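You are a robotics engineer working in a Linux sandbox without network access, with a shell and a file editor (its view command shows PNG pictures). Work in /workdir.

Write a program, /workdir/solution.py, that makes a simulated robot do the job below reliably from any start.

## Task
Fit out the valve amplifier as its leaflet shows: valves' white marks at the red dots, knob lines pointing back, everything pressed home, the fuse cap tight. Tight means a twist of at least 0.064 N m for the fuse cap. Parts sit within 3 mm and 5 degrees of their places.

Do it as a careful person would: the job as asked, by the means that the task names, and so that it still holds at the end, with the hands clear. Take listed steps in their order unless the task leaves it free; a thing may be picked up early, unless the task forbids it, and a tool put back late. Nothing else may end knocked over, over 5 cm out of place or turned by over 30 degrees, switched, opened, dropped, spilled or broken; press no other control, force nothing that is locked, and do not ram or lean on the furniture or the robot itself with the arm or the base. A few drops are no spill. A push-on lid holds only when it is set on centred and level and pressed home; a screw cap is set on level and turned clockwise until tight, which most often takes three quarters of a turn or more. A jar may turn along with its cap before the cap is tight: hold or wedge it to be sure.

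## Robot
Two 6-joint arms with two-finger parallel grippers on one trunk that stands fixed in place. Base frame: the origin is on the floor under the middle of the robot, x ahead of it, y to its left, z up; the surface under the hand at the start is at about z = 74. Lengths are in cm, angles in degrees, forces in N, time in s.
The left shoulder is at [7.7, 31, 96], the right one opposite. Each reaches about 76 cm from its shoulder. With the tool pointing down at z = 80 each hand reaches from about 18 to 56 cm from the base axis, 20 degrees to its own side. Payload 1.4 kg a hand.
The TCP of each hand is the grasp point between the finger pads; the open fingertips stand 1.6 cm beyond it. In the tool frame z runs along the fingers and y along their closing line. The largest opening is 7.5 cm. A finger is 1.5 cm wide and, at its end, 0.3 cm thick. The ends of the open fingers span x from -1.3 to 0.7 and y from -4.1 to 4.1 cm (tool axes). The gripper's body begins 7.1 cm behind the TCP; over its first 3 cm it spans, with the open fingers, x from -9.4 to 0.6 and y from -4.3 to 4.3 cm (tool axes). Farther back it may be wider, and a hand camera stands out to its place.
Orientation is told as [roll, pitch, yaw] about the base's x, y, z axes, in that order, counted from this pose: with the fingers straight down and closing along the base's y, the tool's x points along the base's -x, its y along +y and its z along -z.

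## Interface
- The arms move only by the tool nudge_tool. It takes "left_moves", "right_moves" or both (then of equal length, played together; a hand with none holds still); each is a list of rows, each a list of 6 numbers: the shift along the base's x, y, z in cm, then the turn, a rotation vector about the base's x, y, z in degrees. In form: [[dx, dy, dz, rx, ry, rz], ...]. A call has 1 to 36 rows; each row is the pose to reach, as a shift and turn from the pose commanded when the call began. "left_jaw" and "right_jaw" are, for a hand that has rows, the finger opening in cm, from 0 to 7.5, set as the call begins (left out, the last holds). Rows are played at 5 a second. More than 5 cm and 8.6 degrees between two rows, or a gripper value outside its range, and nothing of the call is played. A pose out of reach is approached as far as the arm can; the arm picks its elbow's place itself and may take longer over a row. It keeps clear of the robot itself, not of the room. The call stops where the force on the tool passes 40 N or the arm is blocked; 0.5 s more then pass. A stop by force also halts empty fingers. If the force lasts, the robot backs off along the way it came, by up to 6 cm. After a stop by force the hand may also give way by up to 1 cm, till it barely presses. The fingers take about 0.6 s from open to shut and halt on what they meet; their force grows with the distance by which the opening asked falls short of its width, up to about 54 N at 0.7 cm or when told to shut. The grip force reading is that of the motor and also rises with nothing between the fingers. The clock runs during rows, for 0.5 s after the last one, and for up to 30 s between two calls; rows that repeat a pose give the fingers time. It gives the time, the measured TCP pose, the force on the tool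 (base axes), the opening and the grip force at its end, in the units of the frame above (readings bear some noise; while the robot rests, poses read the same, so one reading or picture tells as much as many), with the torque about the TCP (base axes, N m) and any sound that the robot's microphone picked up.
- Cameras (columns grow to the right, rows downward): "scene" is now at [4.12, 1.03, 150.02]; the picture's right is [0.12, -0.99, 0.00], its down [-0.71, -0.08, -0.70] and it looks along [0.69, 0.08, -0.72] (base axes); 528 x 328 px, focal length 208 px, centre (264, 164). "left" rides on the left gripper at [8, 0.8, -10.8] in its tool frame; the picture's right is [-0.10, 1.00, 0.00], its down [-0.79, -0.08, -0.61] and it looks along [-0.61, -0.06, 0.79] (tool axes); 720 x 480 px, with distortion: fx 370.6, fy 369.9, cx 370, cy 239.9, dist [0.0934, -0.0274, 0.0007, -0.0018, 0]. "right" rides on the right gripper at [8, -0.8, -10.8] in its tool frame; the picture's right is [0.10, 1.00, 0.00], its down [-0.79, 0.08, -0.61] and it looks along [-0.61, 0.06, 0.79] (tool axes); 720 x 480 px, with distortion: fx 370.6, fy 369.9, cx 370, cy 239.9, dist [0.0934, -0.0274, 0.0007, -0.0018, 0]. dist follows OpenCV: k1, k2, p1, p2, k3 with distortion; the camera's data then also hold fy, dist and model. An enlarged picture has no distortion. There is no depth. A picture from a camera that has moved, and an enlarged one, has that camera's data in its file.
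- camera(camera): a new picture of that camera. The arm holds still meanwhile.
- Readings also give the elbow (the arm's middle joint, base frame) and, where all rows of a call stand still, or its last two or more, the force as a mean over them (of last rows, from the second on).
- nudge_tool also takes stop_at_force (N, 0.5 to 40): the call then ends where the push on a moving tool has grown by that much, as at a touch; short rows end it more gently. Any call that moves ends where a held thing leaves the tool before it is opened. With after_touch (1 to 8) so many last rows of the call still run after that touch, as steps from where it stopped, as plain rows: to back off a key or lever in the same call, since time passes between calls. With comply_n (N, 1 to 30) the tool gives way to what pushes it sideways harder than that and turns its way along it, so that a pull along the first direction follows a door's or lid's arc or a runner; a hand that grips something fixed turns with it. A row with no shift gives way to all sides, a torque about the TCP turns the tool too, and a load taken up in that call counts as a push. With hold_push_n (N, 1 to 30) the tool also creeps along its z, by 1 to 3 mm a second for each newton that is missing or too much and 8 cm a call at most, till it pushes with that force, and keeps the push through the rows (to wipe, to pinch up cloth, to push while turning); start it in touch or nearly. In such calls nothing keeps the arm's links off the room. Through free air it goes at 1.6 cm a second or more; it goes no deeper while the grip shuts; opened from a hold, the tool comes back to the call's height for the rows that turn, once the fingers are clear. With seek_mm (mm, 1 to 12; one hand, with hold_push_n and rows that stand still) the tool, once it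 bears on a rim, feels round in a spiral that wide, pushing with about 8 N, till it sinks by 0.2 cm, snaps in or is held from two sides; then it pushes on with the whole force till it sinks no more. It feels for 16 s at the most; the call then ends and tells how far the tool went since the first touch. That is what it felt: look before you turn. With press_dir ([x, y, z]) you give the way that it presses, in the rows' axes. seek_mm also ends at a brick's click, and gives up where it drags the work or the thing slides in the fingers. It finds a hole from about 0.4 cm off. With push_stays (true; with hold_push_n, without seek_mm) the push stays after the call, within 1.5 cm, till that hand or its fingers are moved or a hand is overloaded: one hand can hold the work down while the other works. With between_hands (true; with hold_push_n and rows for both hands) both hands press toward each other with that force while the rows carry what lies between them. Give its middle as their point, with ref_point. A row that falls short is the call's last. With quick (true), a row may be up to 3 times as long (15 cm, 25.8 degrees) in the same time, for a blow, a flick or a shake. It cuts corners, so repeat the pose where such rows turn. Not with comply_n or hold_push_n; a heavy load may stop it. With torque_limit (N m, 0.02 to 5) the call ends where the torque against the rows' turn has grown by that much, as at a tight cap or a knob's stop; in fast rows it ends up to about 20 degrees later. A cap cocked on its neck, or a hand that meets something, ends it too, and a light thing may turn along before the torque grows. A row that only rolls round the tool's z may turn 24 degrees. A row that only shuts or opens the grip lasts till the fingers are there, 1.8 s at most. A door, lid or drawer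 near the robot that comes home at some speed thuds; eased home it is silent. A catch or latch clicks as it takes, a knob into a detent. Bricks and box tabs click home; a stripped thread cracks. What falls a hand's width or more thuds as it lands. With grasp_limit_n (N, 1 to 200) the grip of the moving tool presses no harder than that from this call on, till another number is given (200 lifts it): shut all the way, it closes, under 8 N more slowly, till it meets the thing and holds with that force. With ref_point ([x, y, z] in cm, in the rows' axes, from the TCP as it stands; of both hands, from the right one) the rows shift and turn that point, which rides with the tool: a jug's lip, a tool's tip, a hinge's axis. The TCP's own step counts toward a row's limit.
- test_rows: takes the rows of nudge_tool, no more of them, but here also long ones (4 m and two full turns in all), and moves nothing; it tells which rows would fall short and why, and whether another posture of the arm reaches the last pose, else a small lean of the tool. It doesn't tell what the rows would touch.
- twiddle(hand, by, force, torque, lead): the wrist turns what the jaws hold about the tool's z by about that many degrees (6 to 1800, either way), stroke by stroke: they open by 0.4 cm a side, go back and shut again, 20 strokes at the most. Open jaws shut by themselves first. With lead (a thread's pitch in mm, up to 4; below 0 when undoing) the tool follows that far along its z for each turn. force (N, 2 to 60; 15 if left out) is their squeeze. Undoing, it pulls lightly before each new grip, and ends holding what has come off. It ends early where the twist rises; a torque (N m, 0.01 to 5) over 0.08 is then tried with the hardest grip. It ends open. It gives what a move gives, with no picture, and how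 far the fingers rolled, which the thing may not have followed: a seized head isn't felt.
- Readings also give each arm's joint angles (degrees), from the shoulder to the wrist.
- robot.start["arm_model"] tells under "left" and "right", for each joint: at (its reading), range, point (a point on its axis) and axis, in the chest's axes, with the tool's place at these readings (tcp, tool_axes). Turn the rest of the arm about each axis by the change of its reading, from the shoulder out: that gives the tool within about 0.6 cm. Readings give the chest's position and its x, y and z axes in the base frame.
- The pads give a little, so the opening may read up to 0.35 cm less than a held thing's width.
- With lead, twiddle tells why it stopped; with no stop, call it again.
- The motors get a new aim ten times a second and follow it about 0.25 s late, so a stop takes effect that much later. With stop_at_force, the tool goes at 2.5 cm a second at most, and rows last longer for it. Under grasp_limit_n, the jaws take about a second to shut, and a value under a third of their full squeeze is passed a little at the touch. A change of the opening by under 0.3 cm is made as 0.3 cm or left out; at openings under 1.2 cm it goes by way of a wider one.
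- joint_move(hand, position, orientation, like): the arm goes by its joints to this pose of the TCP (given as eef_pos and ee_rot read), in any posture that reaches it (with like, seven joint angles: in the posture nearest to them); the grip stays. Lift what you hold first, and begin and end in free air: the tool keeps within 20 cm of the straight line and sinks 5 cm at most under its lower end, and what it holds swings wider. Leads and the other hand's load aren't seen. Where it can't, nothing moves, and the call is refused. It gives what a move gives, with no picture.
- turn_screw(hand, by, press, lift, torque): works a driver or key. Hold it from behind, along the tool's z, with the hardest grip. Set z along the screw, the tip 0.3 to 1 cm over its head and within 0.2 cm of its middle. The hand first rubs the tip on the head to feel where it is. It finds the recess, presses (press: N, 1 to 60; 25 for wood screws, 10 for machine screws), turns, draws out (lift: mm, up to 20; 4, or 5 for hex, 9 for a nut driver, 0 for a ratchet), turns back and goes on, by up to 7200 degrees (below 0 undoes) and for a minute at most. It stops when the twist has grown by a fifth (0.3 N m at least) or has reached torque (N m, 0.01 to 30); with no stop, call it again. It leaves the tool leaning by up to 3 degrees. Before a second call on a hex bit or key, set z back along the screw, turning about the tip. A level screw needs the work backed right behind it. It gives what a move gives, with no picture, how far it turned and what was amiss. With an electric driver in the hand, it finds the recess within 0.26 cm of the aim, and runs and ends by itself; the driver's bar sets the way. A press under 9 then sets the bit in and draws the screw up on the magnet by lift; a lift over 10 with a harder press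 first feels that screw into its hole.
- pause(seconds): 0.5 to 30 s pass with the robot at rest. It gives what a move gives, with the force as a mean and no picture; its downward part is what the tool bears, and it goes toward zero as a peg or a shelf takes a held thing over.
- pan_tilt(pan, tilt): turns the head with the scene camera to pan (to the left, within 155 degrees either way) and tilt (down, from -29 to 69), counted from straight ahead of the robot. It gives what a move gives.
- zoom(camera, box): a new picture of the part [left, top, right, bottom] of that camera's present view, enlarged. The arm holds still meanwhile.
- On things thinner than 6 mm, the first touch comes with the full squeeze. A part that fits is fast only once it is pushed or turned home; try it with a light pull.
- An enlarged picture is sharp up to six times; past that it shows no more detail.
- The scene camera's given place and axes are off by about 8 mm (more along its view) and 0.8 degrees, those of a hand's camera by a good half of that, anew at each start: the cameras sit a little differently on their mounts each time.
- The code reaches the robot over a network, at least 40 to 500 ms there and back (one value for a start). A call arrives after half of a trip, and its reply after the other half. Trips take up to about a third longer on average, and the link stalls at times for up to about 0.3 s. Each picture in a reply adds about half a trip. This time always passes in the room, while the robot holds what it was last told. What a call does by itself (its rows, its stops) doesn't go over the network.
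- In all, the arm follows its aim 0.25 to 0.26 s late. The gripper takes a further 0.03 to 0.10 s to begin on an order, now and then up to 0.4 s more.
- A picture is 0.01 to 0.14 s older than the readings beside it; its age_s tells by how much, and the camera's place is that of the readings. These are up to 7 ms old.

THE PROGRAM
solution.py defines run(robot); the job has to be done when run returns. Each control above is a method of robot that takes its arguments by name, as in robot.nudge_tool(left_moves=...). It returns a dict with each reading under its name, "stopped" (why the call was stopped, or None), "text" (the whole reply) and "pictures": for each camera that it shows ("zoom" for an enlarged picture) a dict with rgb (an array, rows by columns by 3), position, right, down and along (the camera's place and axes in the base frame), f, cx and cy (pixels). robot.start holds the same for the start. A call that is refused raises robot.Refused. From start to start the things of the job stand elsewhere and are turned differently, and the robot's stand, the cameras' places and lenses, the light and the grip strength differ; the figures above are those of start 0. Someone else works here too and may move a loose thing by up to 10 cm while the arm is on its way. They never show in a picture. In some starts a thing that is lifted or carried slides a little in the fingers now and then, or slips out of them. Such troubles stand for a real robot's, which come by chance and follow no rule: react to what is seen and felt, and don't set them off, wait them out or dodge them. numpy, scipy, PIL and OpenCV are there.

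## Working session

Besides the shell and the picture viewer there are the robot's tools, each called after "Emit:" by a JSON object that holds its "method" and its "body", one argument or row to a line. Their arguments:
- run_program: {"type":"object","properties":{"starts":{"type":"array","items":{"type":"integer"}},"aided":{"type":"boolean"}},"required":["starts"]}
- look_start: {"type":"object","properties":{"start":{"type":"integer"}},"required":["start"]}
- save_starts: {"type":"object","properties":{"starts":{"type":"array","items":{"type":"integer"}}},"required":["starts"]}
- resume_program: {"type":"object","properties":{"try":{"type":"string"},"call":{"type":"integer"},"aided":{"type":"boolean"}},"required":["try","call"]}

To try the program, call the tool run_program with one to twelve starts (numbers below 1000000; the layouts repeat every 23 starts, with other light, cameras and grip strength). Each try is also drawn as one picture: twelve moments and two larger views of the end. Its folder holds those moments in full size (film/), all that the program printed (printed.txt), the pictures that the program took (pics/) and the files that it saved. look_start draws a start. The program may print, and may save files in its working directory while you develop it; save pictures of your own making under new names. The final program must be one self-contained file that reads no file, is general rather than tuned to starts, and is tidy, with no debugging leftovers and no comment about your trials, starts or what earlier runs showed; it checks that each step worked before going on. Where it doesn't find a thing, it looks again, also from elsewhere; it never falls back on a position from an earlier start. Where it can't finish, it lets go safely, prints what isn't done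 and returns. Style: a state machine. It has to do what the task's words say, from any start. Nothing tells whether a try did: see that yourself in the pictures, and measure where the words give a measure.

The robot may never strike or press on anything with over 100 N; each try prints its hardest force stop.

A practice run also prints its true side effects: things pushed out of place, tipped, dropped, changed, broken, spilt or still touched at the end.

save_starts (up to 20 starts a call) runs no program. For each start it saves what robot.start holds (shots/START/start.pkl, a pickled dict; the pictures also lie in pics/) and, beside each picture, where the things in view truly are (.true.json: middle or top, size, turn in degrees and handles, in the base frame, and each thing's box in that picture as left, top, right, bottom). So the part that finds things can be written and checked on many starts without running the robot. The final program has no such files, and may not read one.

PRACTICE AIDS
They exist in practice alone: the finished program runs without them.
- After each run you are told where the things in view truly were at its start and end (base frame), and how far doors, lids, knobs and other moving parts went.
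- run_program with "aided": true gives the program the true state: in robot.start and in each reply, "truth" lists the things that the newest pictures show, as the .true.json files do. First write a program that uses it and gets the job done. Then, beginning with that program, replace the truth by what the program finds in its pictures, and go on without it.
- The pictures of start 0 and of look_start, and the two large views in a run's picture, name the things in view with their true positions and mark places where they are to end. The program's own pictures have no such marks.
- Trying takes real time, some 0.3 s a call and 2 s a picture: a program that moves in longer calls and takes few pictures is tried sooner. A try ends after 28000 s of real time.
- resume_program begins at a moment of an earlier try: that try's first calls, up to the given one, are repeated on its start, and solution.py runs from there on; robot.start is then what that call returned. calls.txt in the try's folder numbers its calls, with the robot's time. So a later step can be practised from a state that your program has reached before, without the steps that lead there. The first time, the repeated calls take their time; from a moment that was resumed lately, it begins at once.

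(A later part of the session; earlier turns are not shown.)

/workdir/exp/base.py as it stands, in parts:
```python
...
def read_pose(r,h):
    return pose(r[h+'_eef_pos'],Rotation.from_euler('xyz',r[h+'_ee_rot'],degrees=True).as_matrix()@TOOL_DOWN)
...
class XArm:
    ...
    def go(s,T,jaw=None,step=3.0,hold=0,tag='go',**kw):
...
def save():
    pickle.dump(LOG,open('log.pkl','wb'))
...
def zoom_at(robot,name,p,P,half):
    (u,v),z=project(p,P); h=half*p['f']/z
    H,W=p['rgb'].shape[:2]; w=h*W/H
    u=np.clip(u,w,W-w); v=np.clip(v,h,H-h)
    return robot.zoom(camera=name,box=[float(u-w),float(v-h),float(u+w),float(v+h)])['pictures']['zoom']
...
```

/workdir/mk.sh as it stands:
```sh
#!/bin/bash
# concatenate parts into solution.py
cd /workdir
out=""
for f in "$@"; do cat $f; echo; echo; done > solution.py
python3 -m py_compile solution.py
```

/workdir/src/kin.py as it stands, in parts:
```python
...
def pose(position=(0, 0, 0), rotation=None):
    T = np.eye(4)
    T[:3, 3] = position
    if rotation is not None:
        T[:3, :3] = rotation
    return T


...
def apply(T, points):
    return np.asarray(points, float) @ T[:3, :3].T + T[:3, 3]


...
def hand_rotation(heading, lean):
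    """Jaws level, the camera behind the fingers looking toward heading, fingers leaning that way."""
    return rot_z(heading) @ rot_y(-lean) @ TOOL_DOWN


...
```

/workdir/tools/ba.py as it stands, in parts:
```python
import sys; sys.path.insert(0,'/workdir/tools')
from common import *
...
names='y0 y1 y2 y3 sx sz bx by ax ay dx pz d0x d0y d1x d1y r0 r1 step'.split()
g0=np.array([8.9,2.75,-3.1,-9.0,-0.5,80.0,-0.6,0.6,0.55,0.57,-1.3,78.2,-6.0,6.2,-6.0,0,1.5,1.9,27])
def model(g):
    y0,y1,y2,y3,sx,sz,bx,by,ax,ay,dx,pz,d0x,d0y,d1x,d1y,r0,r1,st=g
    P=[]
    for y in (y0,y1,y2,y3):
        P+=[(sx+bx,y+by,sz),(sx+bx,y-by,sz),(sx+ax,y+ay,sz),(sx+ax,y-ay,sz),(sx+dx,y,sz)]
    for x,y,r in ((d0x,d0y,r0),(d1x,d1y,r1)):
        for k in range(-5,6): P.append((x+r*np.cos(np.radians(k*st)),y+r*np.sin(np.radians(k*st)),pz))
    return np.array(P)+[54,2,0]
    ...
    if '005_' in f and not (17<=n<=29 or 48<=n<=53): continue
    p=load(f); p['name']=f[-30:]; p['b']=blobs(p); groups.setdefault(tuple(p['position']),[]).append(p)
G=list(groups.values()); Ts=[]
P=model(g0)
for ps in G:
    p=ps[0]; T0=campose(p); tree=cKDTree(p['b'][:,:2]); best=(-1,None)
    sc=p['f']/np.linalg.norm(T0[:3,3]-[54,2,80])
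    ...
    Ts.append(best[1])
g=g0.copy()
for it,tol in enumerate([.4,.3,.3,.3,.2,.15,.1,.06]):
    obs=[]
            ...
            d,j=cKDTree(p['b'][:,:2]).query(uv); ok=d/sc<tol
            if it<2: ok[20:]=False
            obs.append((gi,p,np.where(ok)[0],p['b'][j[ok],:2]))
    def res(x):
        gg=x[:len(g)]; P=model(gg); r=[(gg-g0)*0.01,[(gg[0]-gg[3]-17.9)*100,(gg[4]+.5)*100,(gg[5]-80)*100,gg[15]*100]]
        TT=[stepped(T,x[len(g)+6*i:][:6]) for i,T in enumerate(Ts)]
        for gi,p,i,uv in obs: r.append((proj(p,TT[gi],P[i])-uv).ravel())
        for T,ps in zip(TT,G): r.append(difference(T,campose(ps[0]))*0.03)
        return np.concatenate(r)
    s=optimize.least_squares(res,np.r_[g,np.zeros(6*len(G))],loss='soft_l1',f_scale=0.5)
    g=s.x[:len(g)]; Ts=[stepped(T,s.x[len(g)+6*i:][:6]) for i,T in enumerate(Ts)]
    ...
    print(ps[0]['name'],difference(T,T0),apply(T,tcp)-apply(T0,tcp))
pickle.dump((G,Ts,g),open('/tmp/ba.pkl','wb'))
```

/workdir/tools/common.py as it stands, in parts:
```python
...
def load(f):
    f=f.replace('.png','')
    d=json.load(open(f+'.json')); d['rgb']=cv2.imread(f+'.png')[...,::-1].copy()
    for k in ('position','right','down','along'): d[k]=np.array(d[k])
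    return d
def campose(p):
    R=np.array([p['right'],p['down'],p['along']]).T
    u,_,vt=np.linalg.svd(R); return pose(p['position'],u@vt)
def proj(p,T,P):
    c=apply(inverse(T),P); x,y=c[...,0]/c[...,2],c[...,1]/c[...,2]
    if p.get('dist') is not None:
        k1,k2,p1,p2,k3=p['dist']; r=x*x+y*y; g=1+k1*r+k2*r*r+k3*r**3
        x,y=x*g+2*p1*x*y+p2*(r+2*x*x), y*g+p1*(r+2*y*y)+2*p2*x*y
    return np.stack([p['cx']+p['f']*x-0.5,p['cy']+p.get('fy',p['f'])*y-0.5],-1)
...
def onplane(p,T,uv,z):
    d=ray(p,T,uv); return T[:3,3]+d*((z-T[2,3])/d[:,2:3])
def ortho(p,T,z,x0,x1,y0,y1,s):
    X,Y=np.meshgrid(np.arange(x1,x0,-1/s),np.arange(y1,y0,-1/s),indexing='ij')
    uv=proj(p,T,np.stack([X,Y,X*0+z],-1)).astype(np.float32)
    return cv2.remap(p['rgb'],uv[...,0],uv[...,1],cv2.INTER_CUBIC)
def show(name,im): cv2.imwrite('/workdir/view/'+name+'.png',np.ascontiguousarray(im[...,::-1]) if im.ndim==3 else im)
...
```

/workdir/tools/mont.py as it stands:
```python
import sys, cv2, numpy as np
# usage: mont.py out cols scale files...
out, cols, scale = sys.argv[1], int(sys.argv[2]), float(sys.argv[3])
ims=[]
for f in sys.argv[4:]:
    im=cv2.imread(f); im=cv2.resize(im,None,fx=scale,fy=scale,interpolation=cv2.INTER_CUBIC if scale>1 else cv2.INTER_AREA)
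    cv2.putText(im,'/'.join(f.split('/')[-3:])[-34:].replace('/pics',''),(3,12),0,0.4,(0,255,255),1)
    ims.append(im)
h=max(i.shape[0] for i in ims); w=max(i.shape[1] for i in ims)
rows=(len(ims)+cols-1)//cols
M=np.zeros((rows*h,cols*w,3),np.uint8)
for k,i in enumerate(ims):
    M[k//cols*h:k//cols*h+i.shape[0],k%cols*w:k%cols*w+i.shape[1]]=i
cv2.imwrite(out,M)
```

```bash
cd /workdir; python3 - <<'EOF'
import re
s=open('tools/ba.py').read()
s=s.replace("groups.setdefault(tuple(p['position']),[]).append(p)","groups.setdefault(next((k for k in groups if np.linalg.norm(np.array(k)-p['position'])<0.2),tuple(p['position'])),[]).append(p)")
a=s.index("for ps in G:\n    p=ps[0]"); b=s.index("g=g0.copy()")
s=s[:a]+'''def sockets(p):
    T0=campose(p); b=p['b']; out=[]
    Q=onplane(p,T0,b[:,:2],80.0)
    for i in np.where(b[:,3]>0)[0]:
        k=np.argmin(np.linalg.norm(model(g0)[4:20:5]-Q[i],axis=1))
        M=model(g0)[5*k:5*k+5]
        if np.linalg.norm(M[4]-Q[i])>3: continue
        d,j=cKDTree(Q).query(M-M[4]+Q[i])
        if d.max()<0.45 and len(set(j))==5: out+=[(5*k+n,b[j[n],0],b[j[n],1]) for n in range(5)]
    return np.array(out).reshape(-1,3)
Ts=[campose(ps[0]) for ps in G]
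'''+s[b:]
s=s.replace("            if it<2: ok[20:]=False\n","            if it<1:\n                o=sockets(p); obs.append((gi,p,o[:,0].astype(int),o[:,1:])); continue\n")
s=s.replace("[.4,.3,.3,.3,.2,.15,.1,.06]","[.4,.6,.5,.4,.3,.2,.15,.1,.06]").replace("loss='soft_l1',f_scale=0.5","loss='soft_l1',f_scale=0.5 if it else 5").replace("*0.03)","*(0.03 if it>3 else 1)*(1 if len(ps[0]['rgb'])>400 else 10))").replace("-6.0,6.2,-6.0,0,","-6.2,6.2,-6.2,0,").replace("78.2","78.4")
s=s.replace("(gg[5]-80)*100,gg[15]*100]","(gg[5]-80)*100,(gg[0]+gg[3]+.1)*100]")
open('tools/ba.py','w').write(s)
EOF
python3 tools/ba.py
```

```text
{'y0': 8.9, 'y1': 2.734, 'y2': -3.13, 'y3': -9.0, 'sx': -0.5, 'sz': 80.0, 'bx': -0.609, 'by': 0.602, 'ax': 0.555, 'ay': 0.562, 'dx': -1.407, 'pz': 78.278, 'd0x': -6.403, 'd0y': 6.272, 'd1x': -6.403, 'd1y': 0.004, 'r0': 1.464, 'r1': 1.921, 'step': 27.006}
/005_start0/pics/017_right.png 17 [-0.129 -0.139] [0.054 0.039]
s/005_start0/pics/018_zoom.png 11 [-0.032 -0.037] [0.135 0.104]
s/005_start0/pics/019_zoom.png 22 [0.008 0.02 ] [0.164 0.162]
s/005_start0/pics/020_zoom.png 4 [0.208 0.158] [0.142 0.055]
/005_start0/pics/023_right.png 23 [0.002 0.001] [0.112 0.057]
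/005_start0/pics/025_right.png 20 [-0. -0.] [0.033 0.033]
/005_start0/pics/028_right.png 29 [-0.134 -0.082] [0.234 0.13 ]
s/005_start0/pics/029_zoom.png 17 [0.061 0.05 ] [0.217 0.206]
s/005_start0/pics/048_left.png 21 [-0.01  -0.174] [0.062 0.069]
s/005_start0/pics/049_zoom.png 15 [ 0.104 -0.016] [0.168 0.158]
s/005_start0/pics/050_zoom.png 23 [-0.063  0.061] [0.188 0.139]
s/005_start0/pics/052_left.png 26 [-0.119 -0.058] [0.078 0.082]
s/005_start0/pics/053_zoom.png 20 [0.056 0.027] [0.144 0.128]
/004_start0/pics/006_right.png 21 [0.007 0.   ] [0.148 0.122]
s/001_start0/pics/006_zoom.png 20 [-0. -0.] [0.038 0.037]
/005_start0/pics/017_right.png [-1.     0.107 -0.581  0.146  1.031 -2.693] [-0.882 -0.288 -0.726]
/005_start0/pics/023_right.png [-0.797  0.319 -0.844  0.827  0.768 -2.212] [-0.851 -0.067 -0.998]
/005_start0/pics/025_right.png [-1.329 -0.319 -0.688 -0.015  2.061 -2.097] [-1.121 -0.527 -0.894]
/005_start0/pics/028_right.png [-0.997  0.154 -0.805  0.715  1.262 -2.212] [-0.928 -0.215 -0.994]
s/005_start0/pics/048_left.png [-0.786 -0.174 -0.66  -2.034  0.751  2.335] [-0.659 -0.105 -0.572]
s/005_start0/pics/052_left.png [-1.261 -0.058 -0.714 -1.567  1.165  1.78 ] [-1.042 -0.129 -0.475]
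/004_start0/pics/006_right.png [-0.729  0.131 -0.276  0.385  2.108 -2.569] [-0.763 -0.257 -0.6  ]
s/001_start0/pics/006_zoom.png [ 0.07   0.559 -0.447  0.259 -0.343 -0.214] [ 0.13   0.565 -0.386]
```

```bash
cd /workdir
cat > exp/e3.py <<'EOF'
def run(robot):
    R=XArm(robot,'right'); L=XArm(robot,'left')
    robot.pan_tilt(pan=-15,tilt=55)
    def shot():
        p=robot.camera(camera='scene')['pictures']['scene']
        zoom_at(robot,'scene',p,apply(R.T,[-1,0,-9]),13)
        p=robot.camera(camera='left')['pictures']['left']
        zoom_at(robot,'left',p,apply(R.T,[0,0,-7]),11)
    L.go(pose([28,20,98],hand_rotation(-90,48)))
    for T,jaw in [(pose([30,-14,92],hand_rotation(0,0)),7.5),(pose([30,-14,92],hand_rotation(0,0)),0),(pose([28,-10,92],hand_rotation(90,0)),7.5),(pose([28,-10,92],hand_rotation(90,0)),3),(pose([28,-10,92],hand_rotation(90,0)),0),(pose([28,-14,92],hand_rotation(-70,0)),3)]:
        R.go(T,jaw=jaw,hold=4); shot(); robot.camera(camera='right')
    save()
    print('.'*3000)
EOF
./mk.sh src/kin.py exp/base.py exp/e3.py
```

```text
(no output)
```

Emit:
{"method": "run_program", "body": {
  "starts": [0],
  "aided": true
}}

```text
start 0: the program ran to its end; ended at 42 s after 38 calls; force stops 0; side effects: none; picture: runs/006_start0/film.png
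truly, at the start (base frame, cm): small driver valve middle [44.7, -25.1, 79.0], turned -37.0 degrees; black output valve middle [43.7, -18.0, 79.9], turned -52.0 degrees; black output valve middle [51.8, -24.2, 79.9], turned -122.0 degrees; red rectifier valve middle [50.8, -17.0, 79.6], turned -102.0 degrees; valve shield middle [62.6, 26.3, 78.8], turned -112.0 degrees; fuse cap middle [41.5, 24.3, 75.1], turned -111.0 degrees; large knob middle [36.9, 15.9, 74.9], turned -51.0 degrees; small knob middle [57.2, -35.2, 74.9], turned -96.0 degrees; black key middle [48.2, 34.0, 75.3], turned -89.0 degrees; white high c key middle [50.7, 44.4, 74.8], turned -91.0 degrees; white d key middle [50.7, 49.8, 74.8], turned -92.0 degrees; white f key middle [50.7, 39.0, 74.8], turned -91.0 degrees; white a key middle [50.7, 55.2, 74.8], turned -92.0 degrees; black key middle [60.0, 34.0, 75.3], turned -88.0 degrees; fuse block middle [54.7, 24.8, 74.8], turned -90.0 degrees; valve block middle [47.8, -21.1, 75.0], turned -82.0 degrees
truly, at the end (base frame, cm): small driver valve middle [44.7, -25.1, 79.0], turned -37.0 degrees; black output valve middle [43.7, -18.0, 79.9], turned -52.0 degrees; black output valve middle [51.8, -24.2, 79.9], turned -122.0 degrees; red rectifier valve middle [50.8, -17.0, 79.6], turned -102.0 degrees; valve shield middle [62.6, 26.3, 78.8], turned -112.0 degrees; fuse cap middle [41.5, 24.3, 75.1], turned -111.0 degrees; large knob middle [36.9, 15.9, 74.9], turned -51.0 degrees; small knob middle [57.2, -35.2, 74.9], turned -96.0 degrees; valve block middle [47.8, -21.1, 75.0], turned -82.0 degrees; black key middle [48.2, 34.0, 75.3], turned -89.0 degrees; valve amplifier middle [54.0, 2.0, 79.7], turned -90.0 degrees; fuse block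 middle [54.7, 24.8, 74.8], turned -90.0 degrees; white high c key middle [50.7, 44.4, 74.8], turned -91.0 degrees; black key middle [60.0, 34.0, 75.3], turned -88.0 degrees; white d key middle [50.7, 49.8, 74.8], turned -92.0 degrees
.....................................................................................................................................................................................................................................................................................................................................................................................................................................................................................................................................................................................................................................................................................................................................................................................................................................................................................................................................................................................................................................................................................................................................................................................................................................................................................................................................................................................................................................................................................................................................................................................................................................................................................................................................................................................................................................................................................................................................................................................................................................................................................................................................................................................................................................................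..............................................................................................................................................................................................................................................................................................................................................
```

```bash
cd /workdir; d=$(ls -d runs/*|tail -1); echo $d; python3 tools/mont.py view/a.png 3 0.85 $(ls $d/pics/*zoom.png | awk 'NR%2==0') $(ls $d/pics/*zoom.png | awk 'NR==1||NR==5') $(ls $d/pics/*right.png | awk 'NR==3')
```

```text
runs/006_start0
```

View /workdir/view/a.png

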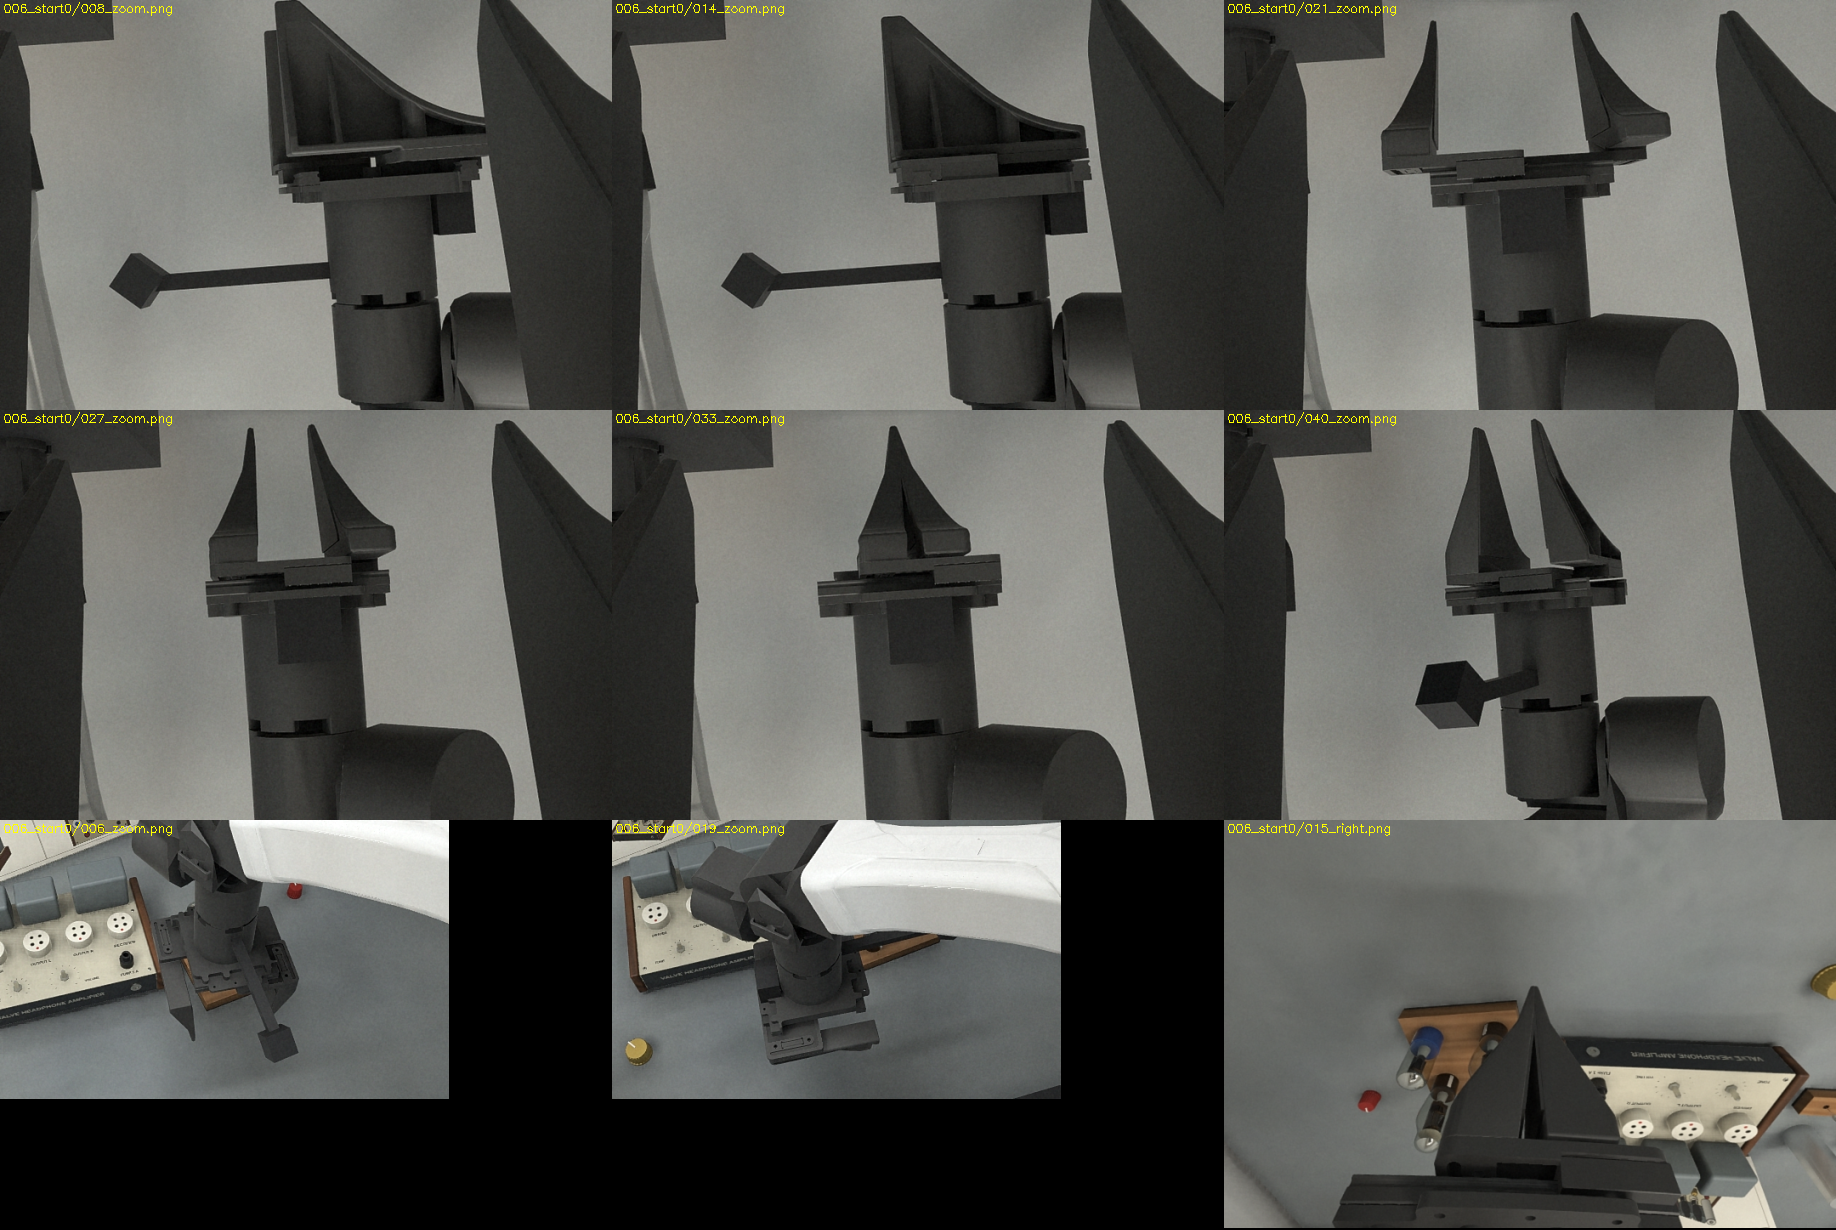

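```bash
cd /workdir; cat > /tmp/t.py <<'EOF'
import sys; sys.path.insert(0,'/workdir/tools')
from common import *
exec(open('/workdir/exp/base.py').read())
L=[l for l in pickle.load(open('/workdir/runs/006_start0/log.pkl','rb')) if l['h']=='right']
def rect(f,l,ax,other,lo,hi):
    p=load('/workdir/runs/006_start0/pics/'+f); T=campose(p); H=read_pose(l['r'],'right'); s=30
    Z,A=np.meshgrid(np.arange(-19,4,1/s),np.arange(lo,hi,1/s),indexing='ij')
    P=np.zeros(Z.shape+(3,)); P[...,2]=Z; P[...,ax]=A; P[...,1-ax]=other
    uv=proj(p,T,apply(H,P)).astype(np.float32)
    im=cv2.remap(p['rgb'],uv[...,0],uv[...,1],cv2.INTER_CUBIC); im=(255*(im/255.)**0.6).astype(np.uint8)
    for z in range(-18,4,2): cv2.line(im,(0,(z+19)*s),(2000,(z+19)*s),(0,120,255),1); cv2.putText(im,str(z),(0,(z+19)*s),0,.4,(255,0,0))
    for a in range(lo,hi,2): cv2.line(im,((a-lo)*s,0),((a-lo)*s,2000),(0,120,255),1); cv2.putText(im,str(a),((a-lo)*s,12),0,.4,(255,0,0))
    return im
show('a',np.hstack([rect('014_zoom',L[1],0,0.5,-12,12),rect('027_zoom',L[3],1,-3,-8,8),rect('021_zoom',L[2],1,-3,-8,8)]))
EOF
python3 /tmp/t.py
```

```text
(no output)
```

View /workdir/view/a.png

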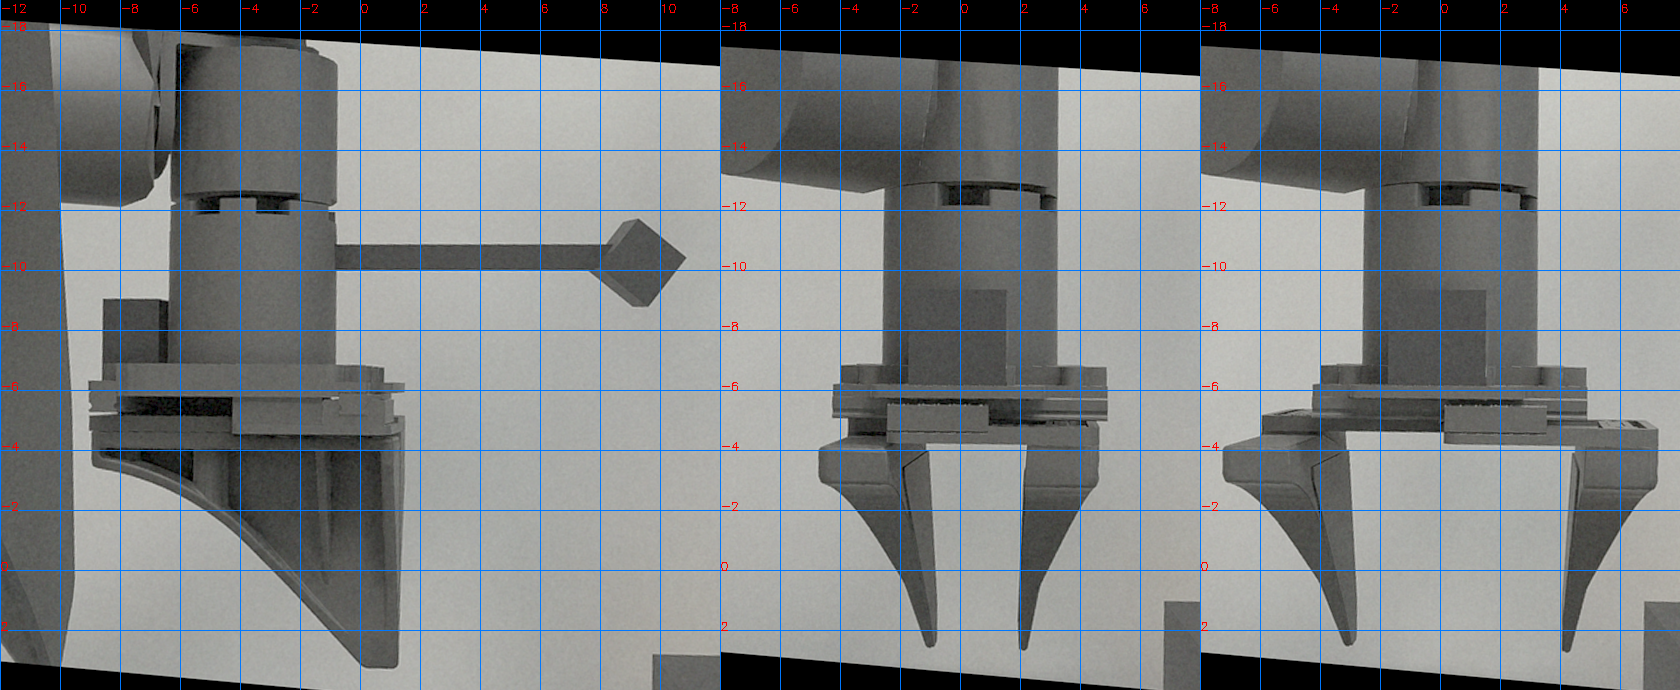

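```bash
cd /workdir
cat > /tmp/t.py <<'EOF'
import sys; sys.path.insert(0,'/workdir/tools')
from common import *
G,Ts,g=pickle.load(open('/tmp/ba.pkl','rb'))
k=17.7/17.9; c=np.array([53.5,1.95,80.])
# amp gauge: socket row x=0, socket top z=0
Ts=[pose((T[:3,3]-c)*k+[0,-0.05,0],T[:3,:3]) for T in Ts]
pickle.dump((G,Ts),open('/workdir/exp/ba_views.pkl','wb'))
def grid(im,a1,b1,s,lab=2):
    im=im.copy()
    for x in range(-30,30,1):
        r=int((a1-x)*s); cv2.line(im,(0,r),(12 if x%lab else 3000,r),(0,120,255),1); cv2.putText(im,str(x),(0,r),0,.35,(255,0,0))
        r=int((b1-x)*s); cv2.line(im,(r,0),(r,12 if x%lab else 3000),(0,120,255),1); cv2.putText(im,str(x),(r,20),0,.35,(255,0,0))
    return im
A=[grid(ortho(G[i][0],Ts[i],-1.7,-10,10,-14,14,32),10,14,32,4) for i in (7,1,6,4)]
show('a',np.vstack([np.hstack(A[:2]),np.hstack(A[2:])]))
EOF
python3 /tmp/t.py
```

```text
(no output)
```

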